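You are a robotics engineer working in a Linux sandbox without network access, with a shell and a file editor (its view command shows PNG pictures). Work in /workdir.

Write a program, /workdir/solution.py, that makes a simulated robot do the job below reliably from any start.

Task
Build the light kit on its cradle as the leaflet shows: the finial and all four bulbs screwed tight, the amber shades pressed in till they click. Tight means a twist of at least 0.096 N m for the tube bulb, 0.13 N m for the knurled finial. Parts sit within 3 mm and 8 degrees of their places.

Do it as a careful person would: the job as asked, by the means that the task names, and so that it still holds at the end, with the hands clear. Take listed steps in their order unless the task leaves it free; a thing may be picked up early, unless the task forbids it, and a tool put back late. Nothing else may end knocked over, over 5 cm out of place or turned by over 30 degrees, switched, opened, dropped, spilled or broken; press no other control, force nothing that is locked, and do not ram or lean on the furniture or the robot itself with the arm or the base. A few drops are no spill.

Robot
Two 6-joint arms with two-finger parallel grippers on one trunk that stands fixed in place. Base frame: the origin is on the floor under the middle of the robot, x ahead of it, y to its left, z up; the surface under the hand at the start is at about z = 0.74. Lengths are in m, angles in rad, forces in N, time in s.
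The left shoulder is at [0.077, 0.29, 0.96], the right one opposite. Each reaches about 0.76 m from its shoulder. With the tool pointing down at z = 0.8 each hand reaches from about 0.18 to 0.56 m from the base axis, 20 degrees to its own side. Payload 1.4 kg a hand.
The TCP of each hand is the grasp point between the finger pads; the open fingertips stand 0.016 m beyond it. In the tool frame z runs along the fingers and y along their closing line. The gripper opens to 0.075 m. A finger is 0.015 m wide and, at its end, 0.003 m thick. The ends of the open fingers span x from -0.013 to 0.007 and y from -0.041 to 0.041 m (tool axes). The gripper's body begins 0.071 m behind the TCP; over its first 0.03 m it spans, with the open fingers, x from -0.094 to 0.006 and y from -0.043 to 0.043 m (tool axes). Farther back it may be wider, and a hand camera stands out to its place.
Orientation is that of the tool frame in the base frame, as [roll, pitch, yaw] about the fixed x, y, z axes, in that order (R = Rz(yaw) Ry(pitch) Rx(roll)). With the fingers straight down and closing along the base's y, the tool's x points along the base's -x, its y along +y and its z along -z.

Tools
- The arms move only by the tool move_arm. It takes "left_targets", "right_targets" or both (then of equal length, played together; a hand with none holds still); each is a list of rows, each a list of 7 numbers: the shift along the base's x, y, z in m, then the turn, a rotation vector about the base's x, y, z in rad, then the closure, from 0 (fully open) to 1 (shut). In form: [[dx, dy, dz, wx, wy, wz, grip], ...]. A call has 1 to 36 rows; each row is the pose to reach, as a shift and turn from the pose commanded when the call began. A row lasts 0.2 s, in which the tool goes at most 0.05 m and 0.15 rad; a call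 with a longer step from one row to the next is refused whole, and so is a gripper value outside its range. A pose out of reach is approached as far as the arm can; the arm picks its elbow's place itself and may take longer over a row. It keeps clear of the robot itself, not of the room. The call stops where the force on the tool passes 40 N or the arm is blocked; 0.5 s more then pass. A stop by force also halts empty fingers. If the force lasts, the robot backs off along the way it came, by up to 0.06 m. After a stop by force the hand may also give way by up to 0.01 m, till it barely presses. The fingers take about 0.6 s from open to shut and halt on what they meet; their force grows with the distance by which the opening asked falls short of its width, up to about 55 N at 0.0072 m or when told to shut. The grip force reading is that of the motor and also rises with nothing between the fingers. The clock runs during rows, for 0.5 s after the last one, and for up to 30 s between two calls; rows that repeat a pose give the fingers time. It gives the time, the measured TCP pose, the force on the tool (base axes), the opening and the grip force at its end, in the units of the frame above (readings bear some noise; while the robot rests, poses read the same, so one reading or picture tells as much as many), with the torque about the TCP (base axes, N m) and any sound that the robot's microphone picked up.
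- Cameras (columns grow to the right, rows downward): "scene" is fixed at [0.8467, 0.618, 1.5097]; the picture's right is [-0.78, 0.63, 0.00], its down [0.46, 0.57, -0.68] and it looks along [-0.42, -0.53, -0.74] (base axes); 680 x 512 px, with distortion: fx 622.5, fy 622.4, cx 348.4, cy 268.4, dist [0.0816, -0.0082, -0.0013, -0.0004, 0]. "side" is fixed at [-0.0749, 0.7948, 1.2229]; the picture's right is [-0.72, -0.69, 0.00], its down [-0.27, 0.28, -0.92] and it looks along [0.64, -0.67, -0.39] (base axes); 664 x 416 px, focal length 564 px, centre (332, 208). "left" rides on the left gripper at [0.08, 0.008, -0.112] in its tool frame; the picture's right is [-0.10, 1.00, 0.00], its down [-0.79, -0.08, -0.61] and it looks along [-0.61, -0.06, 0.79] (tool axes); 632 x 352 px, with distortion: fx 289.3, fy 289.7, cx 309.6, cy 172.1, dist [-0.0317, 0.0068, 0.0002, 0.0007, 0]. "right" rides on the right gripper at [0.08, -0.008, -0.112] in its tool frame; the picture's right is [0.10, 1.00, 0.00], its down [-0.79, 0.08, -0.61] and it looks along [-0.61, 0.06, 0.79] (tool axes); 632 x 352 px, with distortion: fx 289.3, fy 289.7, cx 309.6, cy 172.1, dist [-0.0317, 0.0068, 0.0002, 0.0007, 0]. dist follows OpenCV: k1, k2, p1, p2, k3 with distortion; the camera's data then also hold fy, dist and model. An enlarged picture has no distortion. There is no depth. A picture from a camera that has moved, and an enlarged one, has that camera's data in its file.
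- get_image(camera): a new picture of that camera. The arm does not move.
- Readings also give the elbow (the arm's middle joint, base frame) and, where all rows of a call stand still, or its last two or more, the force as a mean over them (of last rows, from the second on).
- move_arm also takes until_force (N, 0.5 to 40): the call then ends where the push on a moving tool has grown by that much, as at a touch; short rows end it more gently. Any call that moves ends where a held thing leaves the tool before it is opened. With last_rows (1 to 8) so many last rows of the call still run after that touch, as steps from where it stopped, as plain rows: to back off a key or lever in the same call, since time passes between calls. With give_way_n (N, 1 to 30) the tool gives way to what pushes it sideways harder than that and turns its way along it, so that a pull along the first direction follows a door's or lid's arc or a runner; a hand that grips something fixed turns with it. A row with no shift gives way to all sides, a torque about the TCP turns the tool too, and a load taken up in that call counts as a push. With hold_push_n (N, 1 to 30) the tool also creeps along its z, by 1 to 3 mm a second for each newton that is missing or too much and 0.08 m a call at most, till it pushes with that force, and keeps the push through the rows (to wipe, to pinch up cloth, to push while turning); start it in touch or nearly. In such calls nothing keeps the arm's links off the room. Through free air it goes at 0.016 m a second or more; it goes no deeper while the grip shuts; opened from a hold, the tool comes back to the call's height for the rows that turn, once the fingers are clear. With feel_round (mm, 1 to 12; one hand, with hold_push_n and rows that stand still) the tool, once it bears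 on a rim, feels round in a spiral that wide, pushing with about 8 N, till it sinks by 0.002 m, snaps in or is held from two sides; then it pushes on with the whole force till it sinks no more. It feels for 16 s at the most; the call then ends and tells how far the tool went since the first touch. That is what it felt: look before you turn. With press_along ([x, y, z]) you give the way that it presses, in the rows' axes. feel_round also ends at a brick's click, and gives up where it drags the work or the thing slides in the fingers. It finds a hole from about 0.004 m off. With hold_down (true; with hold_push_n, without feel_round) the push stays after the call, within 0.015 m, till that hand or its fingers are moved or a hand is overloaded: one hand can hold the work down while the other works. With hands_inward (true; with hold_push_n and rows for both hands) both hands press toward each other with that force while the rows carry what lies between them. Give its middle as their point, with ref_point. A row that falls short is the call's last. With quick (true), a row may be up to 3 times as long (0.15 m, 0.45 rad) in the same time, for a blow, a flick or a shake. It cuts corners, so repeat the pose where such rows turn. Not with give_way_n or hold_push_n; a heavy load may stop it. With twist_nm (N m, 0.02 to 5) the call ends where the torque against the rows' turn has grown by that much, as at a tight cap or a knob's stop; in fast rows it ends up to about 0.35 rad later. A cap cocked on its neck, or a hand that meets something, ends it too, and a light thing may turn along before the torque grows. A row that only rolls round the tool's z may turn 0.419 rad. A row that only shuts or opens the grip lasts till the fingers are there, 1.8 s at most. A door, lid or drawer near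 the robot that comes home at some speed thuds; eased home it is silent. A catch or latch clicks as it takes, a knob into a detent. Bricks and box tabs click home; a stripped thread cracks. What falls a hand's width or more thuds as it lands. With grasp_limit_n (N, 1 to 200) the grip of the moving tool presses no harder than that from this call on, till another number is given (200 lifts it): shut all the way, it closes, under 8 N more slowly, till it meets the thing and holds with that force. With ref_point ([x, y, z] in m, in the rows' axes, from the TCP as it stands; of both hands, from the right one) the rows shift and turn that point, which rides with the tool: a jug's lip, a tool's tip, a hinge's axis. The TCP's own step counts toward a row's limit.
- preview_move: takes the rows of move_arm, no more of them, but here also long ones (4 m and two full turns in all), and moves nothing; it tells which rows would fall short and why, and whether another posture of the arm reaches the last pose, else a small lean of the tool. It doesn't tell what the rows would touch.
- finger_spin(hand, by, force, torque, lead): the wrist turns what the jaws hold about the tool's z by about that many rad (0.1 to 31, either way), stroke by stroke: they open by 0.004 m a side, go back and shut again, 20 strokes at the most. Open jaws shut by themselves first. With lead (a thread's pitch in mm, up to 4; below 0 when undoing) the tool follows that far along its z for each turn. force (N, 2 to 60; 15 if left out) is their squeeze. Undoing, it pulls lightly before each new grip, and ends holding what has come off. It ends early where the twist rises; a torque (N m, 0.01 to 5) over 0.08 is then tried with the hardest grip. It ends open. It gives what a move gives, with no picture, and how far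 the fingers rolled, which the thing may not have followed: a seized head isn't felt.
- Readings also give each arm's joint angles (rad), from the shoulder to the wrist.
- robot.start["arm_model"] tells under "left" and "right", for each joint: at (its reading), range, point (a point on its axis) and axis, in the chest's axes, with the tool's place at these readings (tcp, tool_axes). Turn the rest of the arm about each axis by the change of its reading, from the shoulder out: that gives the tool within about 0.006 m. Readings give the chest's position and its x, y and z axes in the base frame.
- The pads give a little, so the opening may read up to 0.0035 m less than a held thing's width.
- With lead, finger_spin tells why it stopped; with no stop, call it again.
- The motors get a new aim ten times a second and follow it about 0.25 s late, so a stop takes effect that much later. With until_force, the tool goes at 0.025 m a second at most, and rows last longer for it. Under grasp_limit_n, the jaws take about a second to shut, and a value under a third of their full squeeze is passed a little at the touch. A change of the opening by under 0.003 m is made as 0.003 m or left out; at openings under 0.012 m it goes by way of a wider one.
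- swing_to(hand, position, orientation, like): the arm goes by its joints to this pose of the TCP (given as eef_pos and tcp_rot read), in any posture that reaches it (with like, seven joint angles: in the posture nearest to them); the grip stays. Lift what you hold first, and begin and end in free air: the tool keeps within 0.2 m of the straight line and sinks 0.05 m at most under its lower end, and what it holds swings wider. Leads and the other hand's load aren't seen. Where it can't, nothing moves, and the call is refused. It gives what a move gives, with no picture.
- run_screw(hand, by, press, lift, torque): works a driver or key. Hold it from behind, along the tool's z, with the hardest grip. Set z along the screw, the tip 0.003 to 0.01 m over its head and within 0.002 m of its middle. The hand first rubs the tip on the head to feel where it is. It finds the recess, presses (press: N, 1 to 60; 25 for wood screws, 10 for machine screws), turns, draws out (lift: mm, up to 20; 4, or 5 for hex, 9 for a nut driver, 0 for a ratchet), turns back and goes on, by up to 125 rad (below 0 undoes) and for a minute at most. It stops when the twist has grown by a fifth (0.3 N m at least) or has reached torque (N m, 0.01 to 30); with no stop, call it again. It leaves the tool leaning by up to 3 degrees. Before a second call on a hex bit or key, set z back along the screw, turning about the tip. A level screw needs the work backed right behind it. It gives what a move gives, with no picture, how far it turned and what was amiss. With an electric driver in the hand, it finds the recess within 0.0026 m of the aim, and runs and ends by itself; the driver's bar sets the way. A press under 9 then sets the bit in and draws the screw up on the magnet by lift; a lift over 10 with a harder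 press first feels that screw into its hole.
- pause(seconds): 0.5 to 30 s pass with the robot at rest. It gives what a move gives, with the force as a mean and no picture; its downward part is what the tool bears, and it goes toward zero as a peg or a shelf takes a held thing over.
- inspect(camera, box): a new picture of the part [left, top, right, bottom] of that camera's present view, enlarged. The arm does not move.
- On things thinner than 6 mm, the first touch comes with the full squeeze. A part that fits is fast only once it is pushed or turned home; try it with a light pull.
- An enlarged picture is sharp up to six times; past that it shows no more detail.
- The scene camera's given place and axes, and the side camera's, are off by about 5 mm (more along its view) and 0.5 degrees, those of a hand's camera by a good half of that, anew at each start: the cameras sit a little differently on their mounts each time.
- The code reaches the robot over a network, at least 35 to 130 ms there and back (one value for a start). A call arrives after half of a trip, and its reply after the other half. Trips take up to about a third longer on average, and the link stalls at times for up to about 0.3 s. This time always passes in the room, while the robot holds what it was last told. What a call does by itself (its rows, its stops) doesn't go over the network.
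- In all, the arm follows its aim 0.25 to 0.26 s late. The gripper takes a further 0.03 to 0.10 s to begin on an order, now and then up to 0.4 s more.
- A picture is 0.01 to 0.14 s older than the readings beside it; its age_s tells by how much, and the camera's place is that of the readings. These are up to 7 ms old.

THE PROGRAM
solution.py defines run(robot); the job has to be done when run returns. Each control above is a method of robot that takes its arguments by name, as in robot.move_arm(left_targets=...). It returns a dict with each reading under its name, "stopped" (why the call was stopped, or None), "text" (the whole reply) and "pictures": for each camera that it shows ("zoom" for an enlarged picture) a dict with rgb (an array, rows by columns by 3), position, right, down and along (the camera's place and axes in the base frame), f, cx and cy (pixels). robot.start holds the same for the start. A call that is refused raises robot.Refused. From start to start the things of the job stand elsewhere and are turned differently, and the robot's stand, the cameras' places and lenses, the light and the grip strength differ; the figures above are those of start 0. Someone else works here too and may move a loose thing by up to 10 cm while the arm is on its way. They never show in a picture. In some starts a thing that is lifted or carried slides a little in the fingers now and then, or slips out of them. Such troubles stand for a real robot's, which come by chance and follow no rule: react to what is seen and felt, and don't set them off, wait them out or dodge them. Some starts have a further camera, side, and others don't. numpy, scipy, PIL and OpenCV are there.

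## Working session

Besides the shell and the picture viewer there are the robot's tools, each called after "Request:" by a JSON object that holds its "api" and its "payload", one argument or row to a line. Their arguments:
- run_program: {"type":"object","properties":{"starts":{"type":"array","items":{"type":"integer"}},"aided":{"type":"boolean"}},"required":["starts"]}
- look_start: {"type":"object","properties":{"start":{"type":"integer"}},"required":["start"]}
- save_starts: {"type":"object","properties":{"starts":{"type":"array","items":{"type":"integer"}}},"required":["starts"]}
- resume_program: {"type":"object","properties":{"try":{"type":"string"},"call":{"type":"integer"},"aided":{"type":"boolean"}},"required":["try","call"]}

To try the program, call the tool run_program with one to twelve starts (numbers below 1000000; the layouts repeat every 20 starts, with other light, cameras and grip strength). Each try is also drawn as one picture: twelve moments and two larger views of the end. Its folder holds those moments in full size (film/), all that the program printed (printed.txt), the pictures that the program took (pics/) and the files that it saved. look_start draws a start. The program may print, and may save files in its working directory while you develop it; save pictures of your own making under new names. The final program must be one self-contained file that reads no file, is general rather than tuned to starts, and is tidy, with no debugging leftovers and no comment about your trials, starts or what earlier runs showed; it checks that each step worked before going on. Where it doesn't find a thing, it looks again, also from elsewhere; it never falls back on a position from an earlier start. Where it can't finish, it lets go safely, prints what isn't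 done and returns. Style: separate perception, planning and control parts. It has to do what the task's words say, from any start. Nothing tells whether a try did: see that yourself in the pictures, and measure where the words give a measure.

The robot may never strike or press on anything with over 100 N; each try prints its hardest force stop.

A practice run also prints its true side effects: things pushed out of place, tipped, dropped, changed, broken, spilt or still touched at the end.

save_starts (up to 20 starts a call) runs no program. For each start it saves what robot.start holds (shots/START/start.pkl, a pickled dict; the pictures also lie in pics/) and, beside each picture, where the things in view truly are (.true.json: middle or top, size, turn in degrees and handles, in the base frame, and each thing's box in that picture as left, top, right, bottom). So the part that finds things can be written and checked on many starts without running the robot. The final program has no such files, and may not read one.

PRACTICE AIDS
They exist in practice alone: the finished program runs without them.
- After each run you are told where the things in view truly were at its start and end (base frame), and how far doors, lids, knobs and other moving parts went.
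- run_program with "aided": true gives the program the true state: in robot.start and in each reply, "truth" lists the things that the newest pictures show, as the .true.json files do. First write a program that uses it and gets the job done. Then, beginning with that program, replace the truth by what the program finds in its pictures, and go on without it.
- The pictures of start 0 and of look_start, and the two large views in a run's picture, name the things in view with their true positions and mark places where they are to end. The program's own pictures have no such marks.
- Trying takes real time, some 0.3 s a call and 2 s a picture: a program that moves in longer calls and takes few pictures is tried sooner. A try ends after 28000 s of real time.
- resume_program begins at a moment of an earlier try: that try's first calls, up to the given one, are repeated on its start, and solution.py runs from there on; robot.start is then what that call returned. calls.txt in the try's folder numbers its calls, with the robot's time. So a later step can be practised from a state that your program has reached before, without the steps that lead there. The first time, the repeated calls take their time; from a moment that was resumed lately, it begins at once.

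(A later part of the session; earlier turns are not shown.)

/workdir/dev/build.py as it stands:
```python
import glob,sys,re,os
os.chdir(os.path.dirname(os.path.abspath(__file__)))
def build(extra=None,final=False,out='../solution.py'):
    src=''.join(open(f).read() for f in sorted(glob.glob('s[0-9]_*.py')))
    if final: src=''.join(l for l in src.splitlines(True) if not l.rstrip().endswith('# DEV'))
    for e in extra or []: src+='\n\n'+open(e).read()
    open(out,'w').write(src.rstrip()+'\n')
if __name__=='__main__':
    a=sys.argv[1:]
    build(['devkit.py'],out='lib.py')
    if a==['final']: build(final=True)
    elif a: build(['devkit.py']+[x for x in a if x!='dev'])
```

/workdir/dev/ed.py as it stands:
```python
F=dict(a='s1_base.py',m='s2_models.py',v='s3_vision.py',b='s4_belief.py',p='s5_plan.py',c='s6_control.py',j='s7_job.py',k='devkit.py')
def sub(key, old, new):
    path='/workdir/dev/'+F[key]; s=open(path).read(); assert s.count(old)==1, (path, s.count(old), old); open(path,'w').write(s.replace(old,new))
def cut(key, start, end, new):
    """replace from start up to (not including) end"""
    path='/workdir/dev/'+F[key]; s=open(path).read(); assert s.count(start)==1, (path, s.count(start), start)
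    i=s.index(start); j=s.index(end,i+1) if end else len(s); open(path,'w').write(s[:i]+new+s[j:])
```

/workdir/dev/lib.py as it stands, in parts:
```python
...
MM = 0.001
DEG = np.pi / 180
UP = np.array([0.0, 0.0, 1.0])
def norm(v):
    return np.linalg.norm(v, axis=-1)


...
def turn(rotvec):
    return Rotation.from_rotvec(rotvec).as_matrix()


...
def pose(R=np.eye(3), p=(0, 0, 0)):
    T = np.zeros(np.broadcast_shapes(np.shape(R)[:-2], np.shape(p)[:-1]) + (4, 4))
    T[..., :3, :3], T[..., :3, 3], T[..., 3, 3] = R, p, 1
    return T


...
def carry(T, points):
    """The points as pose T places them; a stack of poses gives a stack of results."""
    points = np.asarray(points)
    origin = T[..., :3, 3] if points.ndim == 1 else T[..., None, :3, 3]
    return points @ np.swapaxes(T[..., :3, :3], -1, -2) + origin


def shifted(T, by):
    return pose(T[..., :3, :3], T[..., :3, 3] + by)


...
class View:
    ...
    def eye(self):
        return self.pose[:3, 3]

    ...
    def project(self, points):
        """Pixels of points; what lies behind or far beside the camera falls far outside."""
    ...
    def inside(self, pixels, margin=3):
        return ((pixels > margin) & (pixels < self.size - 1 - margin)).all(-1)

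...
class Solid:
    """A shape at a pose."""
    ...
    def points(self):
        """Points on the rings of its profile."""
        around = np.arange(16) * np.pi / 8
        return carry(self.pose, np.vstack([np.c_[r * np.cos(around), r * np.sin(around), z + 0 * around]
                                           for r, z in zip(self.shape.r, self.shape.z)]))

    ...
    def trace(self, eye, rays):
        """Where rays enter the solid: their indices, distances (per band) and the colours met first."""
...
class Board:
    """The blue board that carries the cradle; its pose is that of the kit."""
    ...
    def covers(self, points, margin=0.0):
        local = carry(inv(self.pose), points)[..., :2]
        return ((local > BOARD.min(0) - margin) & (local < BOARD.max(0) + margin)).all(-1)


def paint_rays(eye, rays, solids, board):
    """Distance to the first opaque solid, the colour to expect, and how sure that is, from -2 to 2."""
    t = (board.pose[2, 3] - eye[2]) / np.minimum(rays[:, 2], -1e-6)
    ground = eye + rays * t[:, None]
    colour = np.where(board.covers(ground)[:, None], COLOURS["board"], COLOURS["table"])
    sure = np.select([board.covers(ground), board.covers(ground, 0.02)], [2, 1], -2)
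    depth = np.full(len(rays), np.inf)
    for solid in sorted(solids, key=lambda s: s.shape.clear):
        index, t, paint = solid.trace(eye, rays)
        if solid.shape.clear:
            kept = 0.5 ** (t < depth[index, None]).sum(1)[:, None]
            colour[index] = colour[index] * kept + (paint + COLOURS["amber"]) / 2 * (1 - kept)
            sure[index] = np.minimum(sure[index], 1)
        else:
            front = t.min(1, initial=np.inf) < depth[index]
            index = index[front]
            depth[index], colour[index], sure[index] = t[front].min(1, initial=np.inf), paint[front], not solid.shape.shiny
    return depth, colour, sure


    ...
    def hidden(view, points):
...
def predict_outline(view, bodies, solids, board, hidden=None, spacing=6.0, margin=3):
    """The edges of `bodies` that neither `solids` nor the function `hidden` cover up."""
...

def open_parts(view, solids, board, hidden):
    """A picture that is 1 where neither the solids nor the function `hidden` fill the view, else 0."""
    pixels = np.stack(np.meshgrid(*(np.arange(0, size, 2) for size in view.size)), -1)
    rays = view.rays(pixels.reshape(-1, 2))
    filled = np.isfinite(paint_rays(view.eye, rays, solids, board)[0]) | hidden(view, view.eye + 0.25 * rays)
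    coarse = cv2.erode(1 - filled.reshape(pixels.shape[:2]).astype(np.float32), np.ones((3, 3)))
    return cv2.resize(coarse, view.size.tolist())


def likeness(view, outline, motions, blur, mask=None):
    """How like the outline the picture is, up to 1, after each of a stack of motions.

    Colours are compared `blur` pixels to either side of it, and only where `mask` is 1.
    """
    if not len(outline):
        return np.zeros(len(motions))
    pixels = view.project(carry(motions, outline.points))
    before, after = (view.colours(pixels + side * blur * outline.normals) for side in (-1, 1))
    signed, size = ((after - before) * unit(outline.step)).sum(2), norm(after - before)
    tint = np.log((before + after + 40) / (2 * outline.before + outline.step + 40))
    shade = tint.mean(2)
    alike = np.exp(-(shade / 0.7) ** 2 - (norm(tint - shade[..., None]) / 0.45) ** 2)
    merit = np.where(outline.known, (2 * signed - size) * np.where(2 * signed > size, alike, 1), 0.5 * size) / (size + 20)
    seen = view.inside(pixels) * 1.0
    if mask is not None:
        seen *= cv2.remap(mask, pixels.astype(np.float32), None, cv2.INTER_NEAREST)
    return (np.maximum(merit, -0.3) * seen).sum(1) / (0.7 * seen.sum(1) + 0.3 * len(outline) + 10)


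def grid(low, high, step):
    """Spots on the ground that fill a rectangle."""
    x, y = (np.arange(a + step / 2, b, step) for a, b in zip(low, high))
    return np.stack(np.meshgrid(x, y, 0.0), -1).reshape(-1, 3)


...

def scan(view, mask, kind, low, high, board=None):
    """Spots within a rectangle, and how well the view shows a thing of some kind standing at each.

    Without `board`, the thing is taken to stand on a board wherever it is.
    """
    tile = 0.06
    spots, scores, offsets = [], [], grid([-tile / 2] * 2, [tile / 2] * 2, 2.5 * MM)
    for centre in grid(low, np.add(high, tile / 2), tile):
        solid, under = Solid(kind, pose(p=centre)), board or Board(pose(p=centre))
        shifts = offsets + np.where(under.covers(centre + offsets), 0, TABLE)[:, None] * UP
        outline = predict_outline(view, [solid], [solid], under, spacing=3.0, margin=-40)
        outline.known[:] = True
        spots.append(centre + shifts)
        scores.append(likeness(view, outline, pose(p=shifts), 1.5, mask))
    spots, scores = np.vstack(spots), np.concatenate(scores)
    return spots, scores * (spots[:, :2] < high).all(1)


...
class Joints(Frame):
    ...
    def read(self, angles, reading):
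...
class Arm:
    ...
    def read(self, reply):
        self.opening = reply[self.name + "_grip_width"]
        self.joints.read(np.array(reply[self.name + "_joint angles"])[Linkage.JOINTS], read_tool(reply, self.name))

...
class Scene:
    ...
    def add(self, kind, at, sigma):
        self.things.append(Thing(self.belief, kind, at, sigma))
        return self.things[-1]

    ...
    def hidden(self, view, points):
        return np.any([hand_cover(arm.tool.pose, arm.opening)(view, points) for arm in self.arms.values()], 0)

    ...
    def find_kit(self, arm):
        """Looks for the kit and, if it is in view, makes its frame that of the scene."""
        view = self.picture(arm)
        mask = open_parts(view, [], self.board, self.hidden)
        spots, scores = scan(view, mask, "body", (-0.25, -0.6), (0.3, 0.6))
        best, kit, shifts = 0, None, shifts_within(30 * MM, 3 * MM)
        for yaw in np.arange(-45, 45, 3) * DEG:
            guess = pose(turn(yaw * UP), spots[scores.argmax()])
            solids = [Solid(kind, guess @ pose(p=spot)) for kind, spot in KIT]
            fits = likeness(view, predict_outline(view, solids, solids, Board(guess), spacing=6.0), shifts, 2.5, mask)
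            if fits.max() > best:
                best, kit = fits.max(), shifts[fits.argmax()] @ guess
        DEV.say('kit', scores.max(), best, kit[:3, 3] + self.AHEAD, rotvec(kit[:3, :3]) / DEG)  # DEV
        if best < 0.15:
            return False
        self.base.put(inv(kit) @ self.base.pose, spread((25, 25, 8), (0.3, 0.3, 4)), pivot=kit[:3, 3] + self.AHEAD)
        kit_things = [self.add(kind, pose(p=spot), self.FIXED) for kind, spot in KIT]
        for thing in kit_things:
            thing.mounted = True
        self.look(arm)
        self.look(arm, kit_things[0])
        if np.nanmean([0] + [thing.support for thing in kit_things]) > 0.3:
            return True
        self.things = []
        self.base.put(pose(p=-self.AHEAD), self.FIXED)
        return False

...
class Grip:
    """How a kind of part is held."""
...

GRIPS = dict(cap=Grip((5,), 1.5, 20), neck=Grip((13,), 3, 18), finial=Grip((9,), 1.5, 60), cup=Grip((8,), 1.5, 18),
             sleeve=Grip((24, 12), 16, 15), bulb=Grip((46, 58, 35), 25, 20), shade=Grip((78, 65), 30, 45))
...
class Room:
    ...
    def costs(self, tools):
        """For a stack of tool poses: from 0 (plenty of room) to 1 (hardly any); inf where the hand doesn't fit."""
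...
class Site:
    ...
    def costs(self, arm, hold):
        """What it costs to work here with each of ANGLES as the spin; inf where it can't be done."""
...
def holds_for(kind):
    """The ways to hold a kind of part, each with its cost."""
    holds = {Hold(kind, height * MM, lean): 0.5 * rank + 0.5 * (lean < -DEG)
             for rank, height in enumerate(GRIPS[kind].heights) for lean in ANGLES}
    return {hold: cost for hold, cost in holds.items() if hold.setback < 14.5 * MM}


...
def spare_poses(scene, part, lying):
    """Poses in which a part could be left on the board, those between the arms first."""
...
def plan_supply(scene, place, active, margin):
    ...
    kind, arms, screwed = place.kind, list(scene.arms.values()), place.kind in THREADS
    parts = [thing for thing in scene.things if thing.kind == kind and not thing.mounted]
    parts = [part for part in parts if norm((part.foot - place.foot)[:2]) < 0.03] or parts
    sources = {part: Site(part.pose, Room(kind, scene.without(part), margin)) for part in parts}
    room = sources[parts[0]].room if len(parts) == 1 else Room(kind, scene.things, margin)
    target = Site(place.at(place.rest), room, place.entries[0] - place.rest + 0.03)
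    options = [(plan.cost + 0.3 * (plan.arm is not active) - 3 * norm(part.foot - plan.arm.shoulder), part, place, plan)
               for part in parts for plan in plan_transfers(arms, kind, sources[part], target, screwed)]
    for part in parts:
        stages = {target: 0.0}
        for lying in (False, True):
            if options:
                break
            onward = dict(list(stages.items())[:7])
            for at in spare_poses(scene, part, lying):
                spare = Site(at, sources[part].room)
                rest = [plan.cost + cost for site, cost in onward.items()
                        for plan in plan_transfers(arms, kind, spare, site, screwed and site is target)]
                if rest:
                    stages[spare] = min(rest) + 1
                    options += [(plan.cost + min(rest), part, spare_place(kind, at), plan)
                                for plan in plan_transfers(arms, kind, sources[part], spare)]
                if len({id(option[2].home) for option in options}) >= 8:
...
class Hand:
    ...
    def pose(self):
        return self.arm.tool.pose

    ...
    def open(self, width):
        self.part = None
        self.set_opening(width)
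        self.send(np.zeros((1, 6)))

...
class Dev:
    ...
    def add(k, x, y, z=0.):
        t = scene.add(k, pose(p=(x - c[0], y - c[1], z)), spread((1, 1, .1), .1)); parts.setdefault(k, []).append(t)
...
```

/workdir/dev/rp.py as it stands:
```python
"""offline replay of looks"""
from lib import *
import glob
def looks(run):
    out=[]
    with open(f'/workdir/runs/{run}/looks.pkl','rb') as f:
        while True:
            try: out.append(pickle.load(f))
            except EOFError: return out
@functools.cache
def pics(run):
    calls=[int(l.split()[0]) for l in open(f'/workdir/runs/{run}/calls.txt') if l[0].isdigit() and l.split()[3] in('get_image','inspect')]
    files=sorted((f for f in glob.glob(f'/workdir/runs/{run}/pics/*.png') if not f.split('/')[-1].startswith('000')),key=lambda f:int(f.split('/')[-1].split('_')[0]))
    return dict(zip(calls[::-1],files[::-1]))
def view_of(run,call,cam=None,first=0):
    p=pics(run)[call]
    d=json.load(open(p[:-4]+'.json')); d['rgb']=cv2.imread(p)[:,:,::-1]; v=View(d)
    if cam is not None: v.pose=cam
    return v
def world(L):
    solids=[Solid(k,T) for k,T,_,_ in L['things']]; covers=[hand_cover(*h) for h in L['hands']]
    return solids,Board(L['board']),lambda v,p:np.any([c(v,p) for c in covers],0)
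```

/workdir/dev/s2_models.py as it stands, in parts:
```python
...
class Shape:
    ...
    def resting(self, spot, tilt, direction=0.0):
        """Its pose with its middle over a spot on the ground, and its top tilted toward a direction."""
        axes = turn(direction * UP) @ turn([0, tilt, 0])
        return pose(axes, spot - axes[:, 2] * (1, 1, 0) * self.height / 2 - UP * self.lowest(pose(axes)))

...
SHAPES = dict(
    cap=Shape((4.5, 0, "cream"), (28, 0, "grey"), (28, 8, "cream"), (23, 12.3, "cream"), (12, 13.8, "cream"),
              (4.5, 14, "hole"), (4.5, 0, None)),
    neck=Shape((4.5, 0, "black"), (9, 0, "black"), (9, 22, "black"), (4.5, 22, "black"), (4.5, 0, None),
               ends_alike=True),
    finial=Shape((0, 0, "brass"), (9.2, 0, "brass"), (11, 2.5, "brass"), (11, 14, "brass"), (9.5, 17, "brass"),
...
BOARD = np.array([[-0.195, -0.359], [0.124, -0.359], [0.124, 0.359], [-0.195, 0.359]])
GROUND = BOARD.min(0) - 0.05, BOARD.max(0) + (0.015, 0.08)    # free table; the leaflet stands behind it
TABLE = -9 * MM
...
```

```bash
cd /workdir/dev; python3 - <<'E'
from ed import *
sub('p','cap=Grip((5,), 1.5, 20)','cap=Grip((5, 3), 1.5, 20)')
sub('p','cup=Grip((8,), 1.5, 18)','cup=Grip((8, 4.5), 1.5, 18)')
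sub('p','''    for part in parts:
        stages = {target: 0.0}''','''    for part in parts:
        if options or all(sources[part].costs(arm, hold).min() == np.inf for arm in arms for hold in holds_for(kind)):
            continue
        stages = {target: 0.0}''')
sub('p','''            if options:
                break
            onward = dict(list(stages.items())[:7])
            for at in spare_poses(scene, part, lying):''','''            onward = dict(list(stages.items())[:7])
            for at in [] if options else spare_poses(scene, part, lying):''')
cut('v','def scan(','',"""def scan(view, mask, kind, low, high, board=None, fallen=False):
    \"\"\"Poses within a rectangle, and how well the view shows a thing of some kind in each.

    It stands upright unless it has `fallen`. Without `board`, it is taken to be on a board wherever it is.
    \"\"\"
    shape, tile = SHAPES[kind], 0.06
    rests, step = [np.eye(4)], 2.5 * MM
    if fallen:
        rests += [shape.resting(0 * UP, np.pi)] * (not shape.ends_alike)
        rests += [shape.resting(0 * UP, np.pi / 2, a * DEG) for a in range(0, 180 if shape.ends_alike else 360, 12)]
        step = 3 * MM if shape.radius < 0.015 else 4 * MM
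    poses, scores, offsets = [np.eye(4)[None]], [[0]], grid([-tile / 2] * 2, [tile / 2] * 2, step)
    for centre in grid(low, np.add(high, tile / 2), tile):
        if not view.inside(view.project(centre + UP * shape.height / 2), -60):
            continue
        under, ratings = board or Board(pose(p=centre)), []
        shifts = offsets + np.where(under.covers(centre + offsets), 0, TABLE)[:, None] * UP
        for rest in rests:
            solid = Solid(kind, shifted(rest, centre))
            outline = predict_outline(view, [solid], [solid], under, spacing=1200 * step, margin=-40)
            outline.known[:] = True
            ratings.append(likeness(view, outline, pose(p=shifts), 600 * step, mask))
        poses.append(shifted(np.array(rests)[np.argmax(ratings, 0)], centre + shifts))
        scores.append(np.max(ratings, 0) * ((centre + shifts)[:, :2] < high).all(1))
    return np.vstack(poses), np.concatenate(scores)
""")
sub('b','''        spots, scores = scan(view, mask, "body"''','''        bodies, scores = scan(view, mask, "body"''')
sub('b','''guess = pose(turn(yaw * UP), spots[scores.argmax()])''','''guess = bodies[scores.argmax()] @ pose(turn(yaw * UP))''')
E
python3 build.py; cat > t.py <<'E'
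from rp import *
ims=[]
for st in map(int,sys.argv[1:]):
    run=f'024_start{st}'; Ls=looks(run); ns=[int(l.split()[-1]) for l in open(f'../runs/{run}/log.txt') if 'survey' in l]
    for n in ns[:3]:
        L=[l for l in Ls if l['n']==n][0]; v=view_of(run,L['calls'][0],L['cam']); solids,board,hid=world(L)
        mask=open_parts(v,solids,board,hid); im=v.rgb.astype(np.uint8).copy(); txt=[]; t0=time.time()
        for kind in ('neck','finial','sleeve','bulb','shade','cup'):
            P,S=scan(v,mask,kind,*GROUND,board,True); mid=carry(P,UP*SHAPES[kind].height/2); r=[]
            for k in range(3):
                i=S.argmax(); so=Solid(kind,P[i]); r.append('%.2f%s'%(S[i],'ULD'[1-round(P[i][2,2])]))
                if S[i]>.25:
                    for p in predict_outline(v,[so],[so],board,spacing=3).pixels: cv2.circle(im,tuple(p.round().astype(int).tolist()),0,(255,0,0),-1)
                    cv2.putText(im,'%s%.0f'%(kind[:2],S[i]*100),tuple((v.project(so.middle)+(10,len(txt)*9-25)).astype(int).tolist()),0,.4,(0,255,0),1)
                S[norm(mid-mid[i])<1.2*SHAPES[kind].radius]=0
            txt.append(kind+' '+' '.join(r))
        print(st,n,' | '.join(txt),'%.0fs'%(time.time()-t0),flush=True); ims.append(im)
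cv2.imwrite(f'../tmp/b{sys.argv[1]}.png',np.hstack(ims)[:,:,::-1])
E
(timeout 570 python3 t.py 0 > ../tmp/o1 2>&1 &  timeout 570 python3 t.py 4 > ../tmp/o2 2>&1; wait); cat ../tmp/o1 ../tmp/o2; python3 -c "
import cv2,numpy as np
cv2.imwrite('../tmp/a.png',np.vstack([cv2.imread('../tmp/b0.png'),cv2.imread('../tmp/b4.png')]))"
```

```text
0 46 neck 0.44L 0.42L 0.39L | finial 0.42L 0.30L 0.28L | sleeve 0.59L 0.34L 0.31L | bulb 0.33U 0.30L 0.27L | shade 0.42U 0.40L 0.29U | cup 0.54U 0.27L 0.25L 50s
0 47 neck 0.37L 0.36U 0.34L | finial 0.45L 0.26L 0.23L | sleeve 0.54U 0.42L 0.37L | bulb 0.31L 0.30L 0.29L | shade 0.33L 0.30D 0.30L | cup 0.49U 0.36L 0.27L 52s
0 48 neck 0.44L 0.38L 0.38L | finial 0.27L 0.27L 0.26L | sleeve 0.56L 0.41L 0.40L | bulb 0.52U 0.46L 0.42L | shade 0.28L 0.24L 0.21L | cup 0.51U 0.26L 0.22U 32s
4 49 neck 0.45L 0.44L 0.43L | finial 0.43L 0.24L 0.22L | sleeve 0.39L 0.38L 0.34L | bulb 0.34L 0.30L 0.30L | shade 0.37U 0.35L 0.35L | cup 0.33L 0.32L 0.30L 47s
4 50 neck 0.34L 0.34L 0.33L | finial 0.29L 0.28L 0.24U | sleeve 0.45L 0.37U 0.35U | bulb 0.36L 0.36L 0.34L | shade 0.43L 0.39L 0.34U | cup 0.42L 0.39L 0.35L 40s
4 51 neck 0.44L 0.42L 0.42L | finial 0.45L 0.25L 0.23D | sleeve 0.46L 0.45L 0.45L | bulb 0.48L 0.48L 0.34L | shade 0.32L 0.30L 0.30L | cup 0.34L 0.34L 0.34L 59s
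```

View /workdir/tmp/a.png

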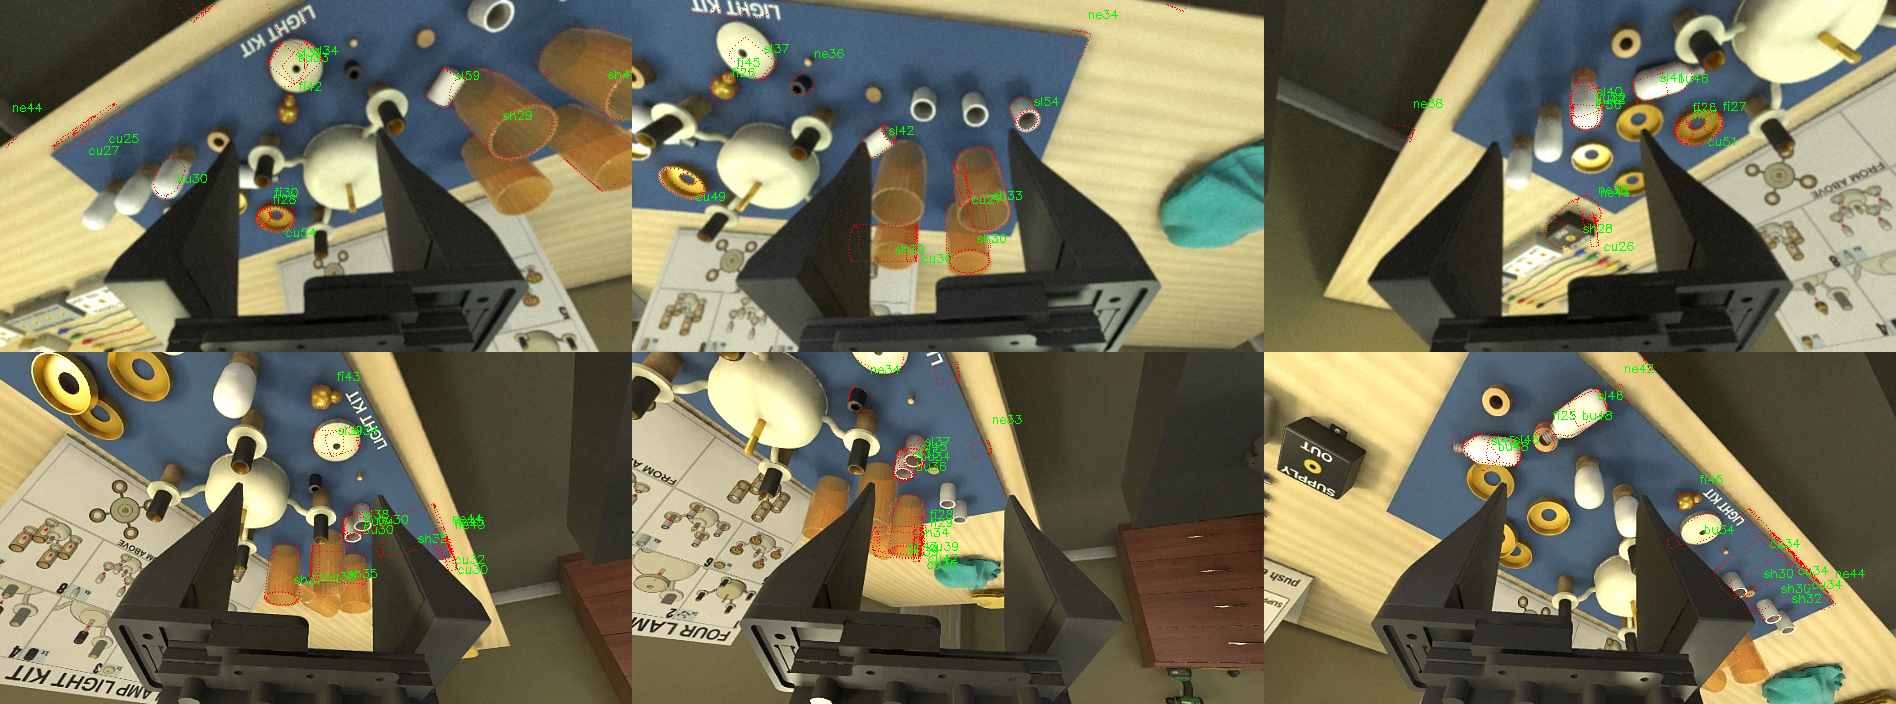

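```bash
cd /workdir/dev; python3 - <<'E'
from ed import *
sub('m','GROUND = BOARD.min(0) - 0.05, BOARD.max(0) + (0.015, 0.08)    # free table; the leaflet stands behind it',
 'GROUND = BOARD.min(0) - (0.025, 0.05), BOARD.max(0) + (0.015, 0.08)    # free table; the leaflet stands behind it')
cut('v','def open_parts','def likeness','''def pixel_rays(view):
    """The rays of every second pixel, and a function that spreads a value for each of them over the picture."""
    pixels = np.stack(np.meshgrid(*(np.arange(0, size, 2) for size in view.size)), -1)
    return view.rays(pixels.reshape(-1, 2)), lambda values: cv2.resize(
        np.float32(values).reshape(pixels.shape[:2]), view.size.tolist())


def open_parts(view, solids, hidden):
    """A picture that is 1 where neither the solids nor the function `hidden` fill the view, else 0."""
    rays, picture = pixel_rays(view)
    filled = hidden(view, view.eye + 0.25 * rays)
    for solid in solids:
        filled[solid.trace(view.eye, rays)[0]] = True
    return cv2.erode(picture(~filled), np.ones((5, 5)))


def strange_parts(view, board, mask):
    """A picture that is 1 where the hue is not that of the board, or of the table beside it, else 0."""
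    rays, picture = pixel_rays(view)
    ground = ground_points(view.eye, rays, board)
    on_board, near_board = (picture(board.covers(ground, margin)) > 0.5 for margin in (0, 0.02))
    hue = np.log(view.smooth + 10)
    hue -= hue.mean(2, keepdims=True)
    strange = np.ones(mask.shape, np.float32)
    for zone, sample in ((on_board, on_board), (~on_board, near_board & ~on_board)):
        if (sample & (mask > 0.5)).any():
            strange[zone] = np.clip(norm(hue[zone] - np.median(hue[sample & (mask > 0.5)], 0)) / 0.1 - 1, 0, 1)
    return cv2.morphologyEx(strange, cv2.MORPH_OPEN, np.ones((5, 5)))


def sample(picture, pixels):
    return cv2.remap(picture, pixels.astype(np.float32), None, cv2.INTER_NEAREST)


''')
sub('v','''    for zone, sample in ((on_board, on_board), (~on_board, near_board & ~on_board)):
        if (sample & (mask > 0.5)).any():
            strange[zone] = np.clip(norm(hue[zone] - np.median(hue[sample & (mask > 0.5)], 0)) / 0.1 - 1, 0, 1)''','''    for zone in (on_board, ~on_board):
        if len(usual := hue[zone & near_board & (mask > 0.5)]):
            strange[zone] = np.clip(norm(hue[zone] - np.median(usual, 0)) / 0.1 - 1, 0, 1)''')
sub('v','seen *= cv2.remap(mask, pixels.astype(np.float32), None, cv2.INTER_NEAREST)','seen *= sample(mask, pixels)')
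sub('v','''def paint_rays(eye, rays, solids, board):
    """Distance to the first opaque solid, the colour to expect, and how sure that is, from -2 to 2."""
    t = (board.pose[2, 3] - eye[2]) / np.minimum(rays[:, 2], -1e-6)
    ground = eye + rays * t[:, None]
''','''def ground_points(eye, rays, board):
    """Where rays meet the level of the board."""
    return eye + rays * (board.pose[2, 3] - eye[2]) / np.minimum(rays[:, 2:], -1e-6)


def paint_rays(eye, rays, solids, board):
    """Distance to the first opaque solid, the colour to expect, and how sure that is, from -2 to 2."""
    ground = ground_points(eye, rays, board)
''')
cut('v','def scan(','',"""def rest_poses(shape, fallen):
    \"\"\"The poses in which a shape can be found over the origin; only the upright one unless it has fallen.\"\"\"
    lying = [shape.resting(0 * UP, np.pi / 2, a * DEG) for a in range(0, 180 if shape.ends_alike else 360, 12)]
    return [np.eye(4)] + fallen * (lying + [shape.resting(0 * UP, np.pi)] * (not shape.ends_alike))


def scan(view, mask, strange, kind, rests, region, ground):
    \"\"\"Poses within a rectangle, and how well the view shows a thing of some kind in each.

    The thing has to stand out in the picture `strange`. The function `ground` tells the height under spots.
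    \"\"\"
    tile, step = 0.06, (2.5 if len(rests) == 1 or SHAPES[kind].radius < 0.015 else 4) * MM
    poses, scores, offsets = [np.eye(4)[None]], [[0]], grid([-tile / 2] * 2, [tile / 2] * 2, step)
    for centre, level, rest in itertools.product(grid(region[0], np.add(region[1], tile / 2), tile), (0, TABLE), rests):
        solid = Solid(kind, shifted(rest, centre + UP * level))
        shifts = offsets[(ground(centre + offsets) == level) & ((centre + offsets)[:, :2] < region[1]).all(1)]
        if not len(shifts) or not view.inside(view.project(solid.middle), -60):
            continue
        body = view.project(shifts[:, None] + solid.middle + 0.8 * (solid.points[::5] - solid.middle))
        filling = sample(strange * mask, body).sum(1) / (0.7 * sample(mask, body).sum(1) + 0.1 * body.shape[1])
        shifts, filling = shifts[filling > 0.5], np.minimum(filling[filling > 0.5], 1)
        if len(shifts):
            under = Board(pose(p=centre + (0, 10 * (level < 0), 0)))
            outline = predict_outline(view, [solid], [solid], under, spacing=1200 * step, margin=-40)
            outline.known[:] = True
            poses.append(shifted(solid.pose, shifts))
            scores.append(filling * likeness(view, outline, pose(p=shifts), 600 * step, mask))
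    return np.vstack(poses), np.concatenate(scores)
""")
sub('v','''

def ground_points(''','''
    def level(self, spots):
        """The height of what lies under some spots."""
        return np.where(self.covers(spots), 0, TABLE)


def ground_points(''')
sub('b','''        mask = open_parts(view, [], self.board, self.hidden)
        bodies, scores = scan(view, mask, "body", (-0.25, -0.6), (0.3, 0.6))''','''        mask = open_parts(view, [], self.hidden)
        bodies, scores = scan(view, mask, mask, "body", [np.eye(4)], ((-0.25, -0.6), (0.3, 0.6)), lambda spots: 0)''')
s=open('t.py').read()
s=s.replace("mask=open_parts(v,solids,board,hid);","mask=open_parts(v,solids,hid); fg=strange_parts(v,board,mask);").replace("scan(v,mask,kind,*GROUND,board,True)","scan(v,mask,fg,kind,rest_poses(SHAPES[kind],True),GROUND,board.level)")
s=s.replace("im=v.rgb.astype(np.uint8).copy()","im=(v.rgb*(.35+.65*fg*mask)[...,None]).astype(np.uint8).copy()")
open('t.py','w').write(s)
E
python3 build.py; (timeout 570 python3 t.py 0 > ../tmp/o1 2>&1 &  timeout 570 python3 t.py 4 > ../tmp/o2 2>&1; wait); cat ../tmp/o1 ../tmp/o2; python3 -c "
import cv2,numpy as np
cv2.imwrite('../tmp/a.png',np.vstack([cv2.imread('../tmp/b0.png'),cv2.imread('../tmp/b4.png')]))"
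```

```text
0 46 neck 0.25U 0.19L 0.19L | finial 0.38L 0.27L 0.27L | sleeve 0.52L 0.35L 0.31L | bulb 0.36L 0.31U 0.31L | shade 0.26D 0.23L 0.18L | cup 0.55U 0.19L 0.16L 20s
0 47 neck 0.28L 0.25L 0.20L | finial 0.39L 0.29L 0.24U | sleeve 0.51U 0.41L 0.33L | bulb 0.28L 0.26U 0.24L | shade 0.34L 0.17D 0.12D | cup 0.51U 0.34L 0.12L 21s
0 48 neck 0.18L 0.17L 0.15L | finial 0.28L 0.27L 0.27L | sleeve 0.53L 0.41L 0.41L | bulb 0.52U 0.50L 0.43L | shade 0.11L 0.10L 0.09L | cup 0.51U 0.10L 0.10L 15s
4 49 neck 0.32L 0.20L 0.18U | finial 0.41L 0.19L 0.16L | sleeve 0.38L 0.35L 0.34L | bulb 0.33L 0.30L 0.27L | shade 0.20L 0.16L 0.12L | cup 0.18D 0.18L 0.16L 21s
4 50 neck 0.31L 0.18L 0.17L | finial 0.12L 0.12L 0.11L | sleeve 0.44U 0.39L 0.34L | bulb 0.36L 0.33L 0.31L | shade 0.22L 0.19L 0.16D | cup 0.19L 0.15D 0.13L 18s
4 51 neck 0.24L 0.17L 0.17L | finial 0.44L 0.28D 0.24L | sleeve 0.47L 0.45L 0.44L | bulb 0.48L 0.48L 0.35L | shade 0.08L 0.08L 0.05L | cup 0.15D 0.14L 0.13L 22s
```

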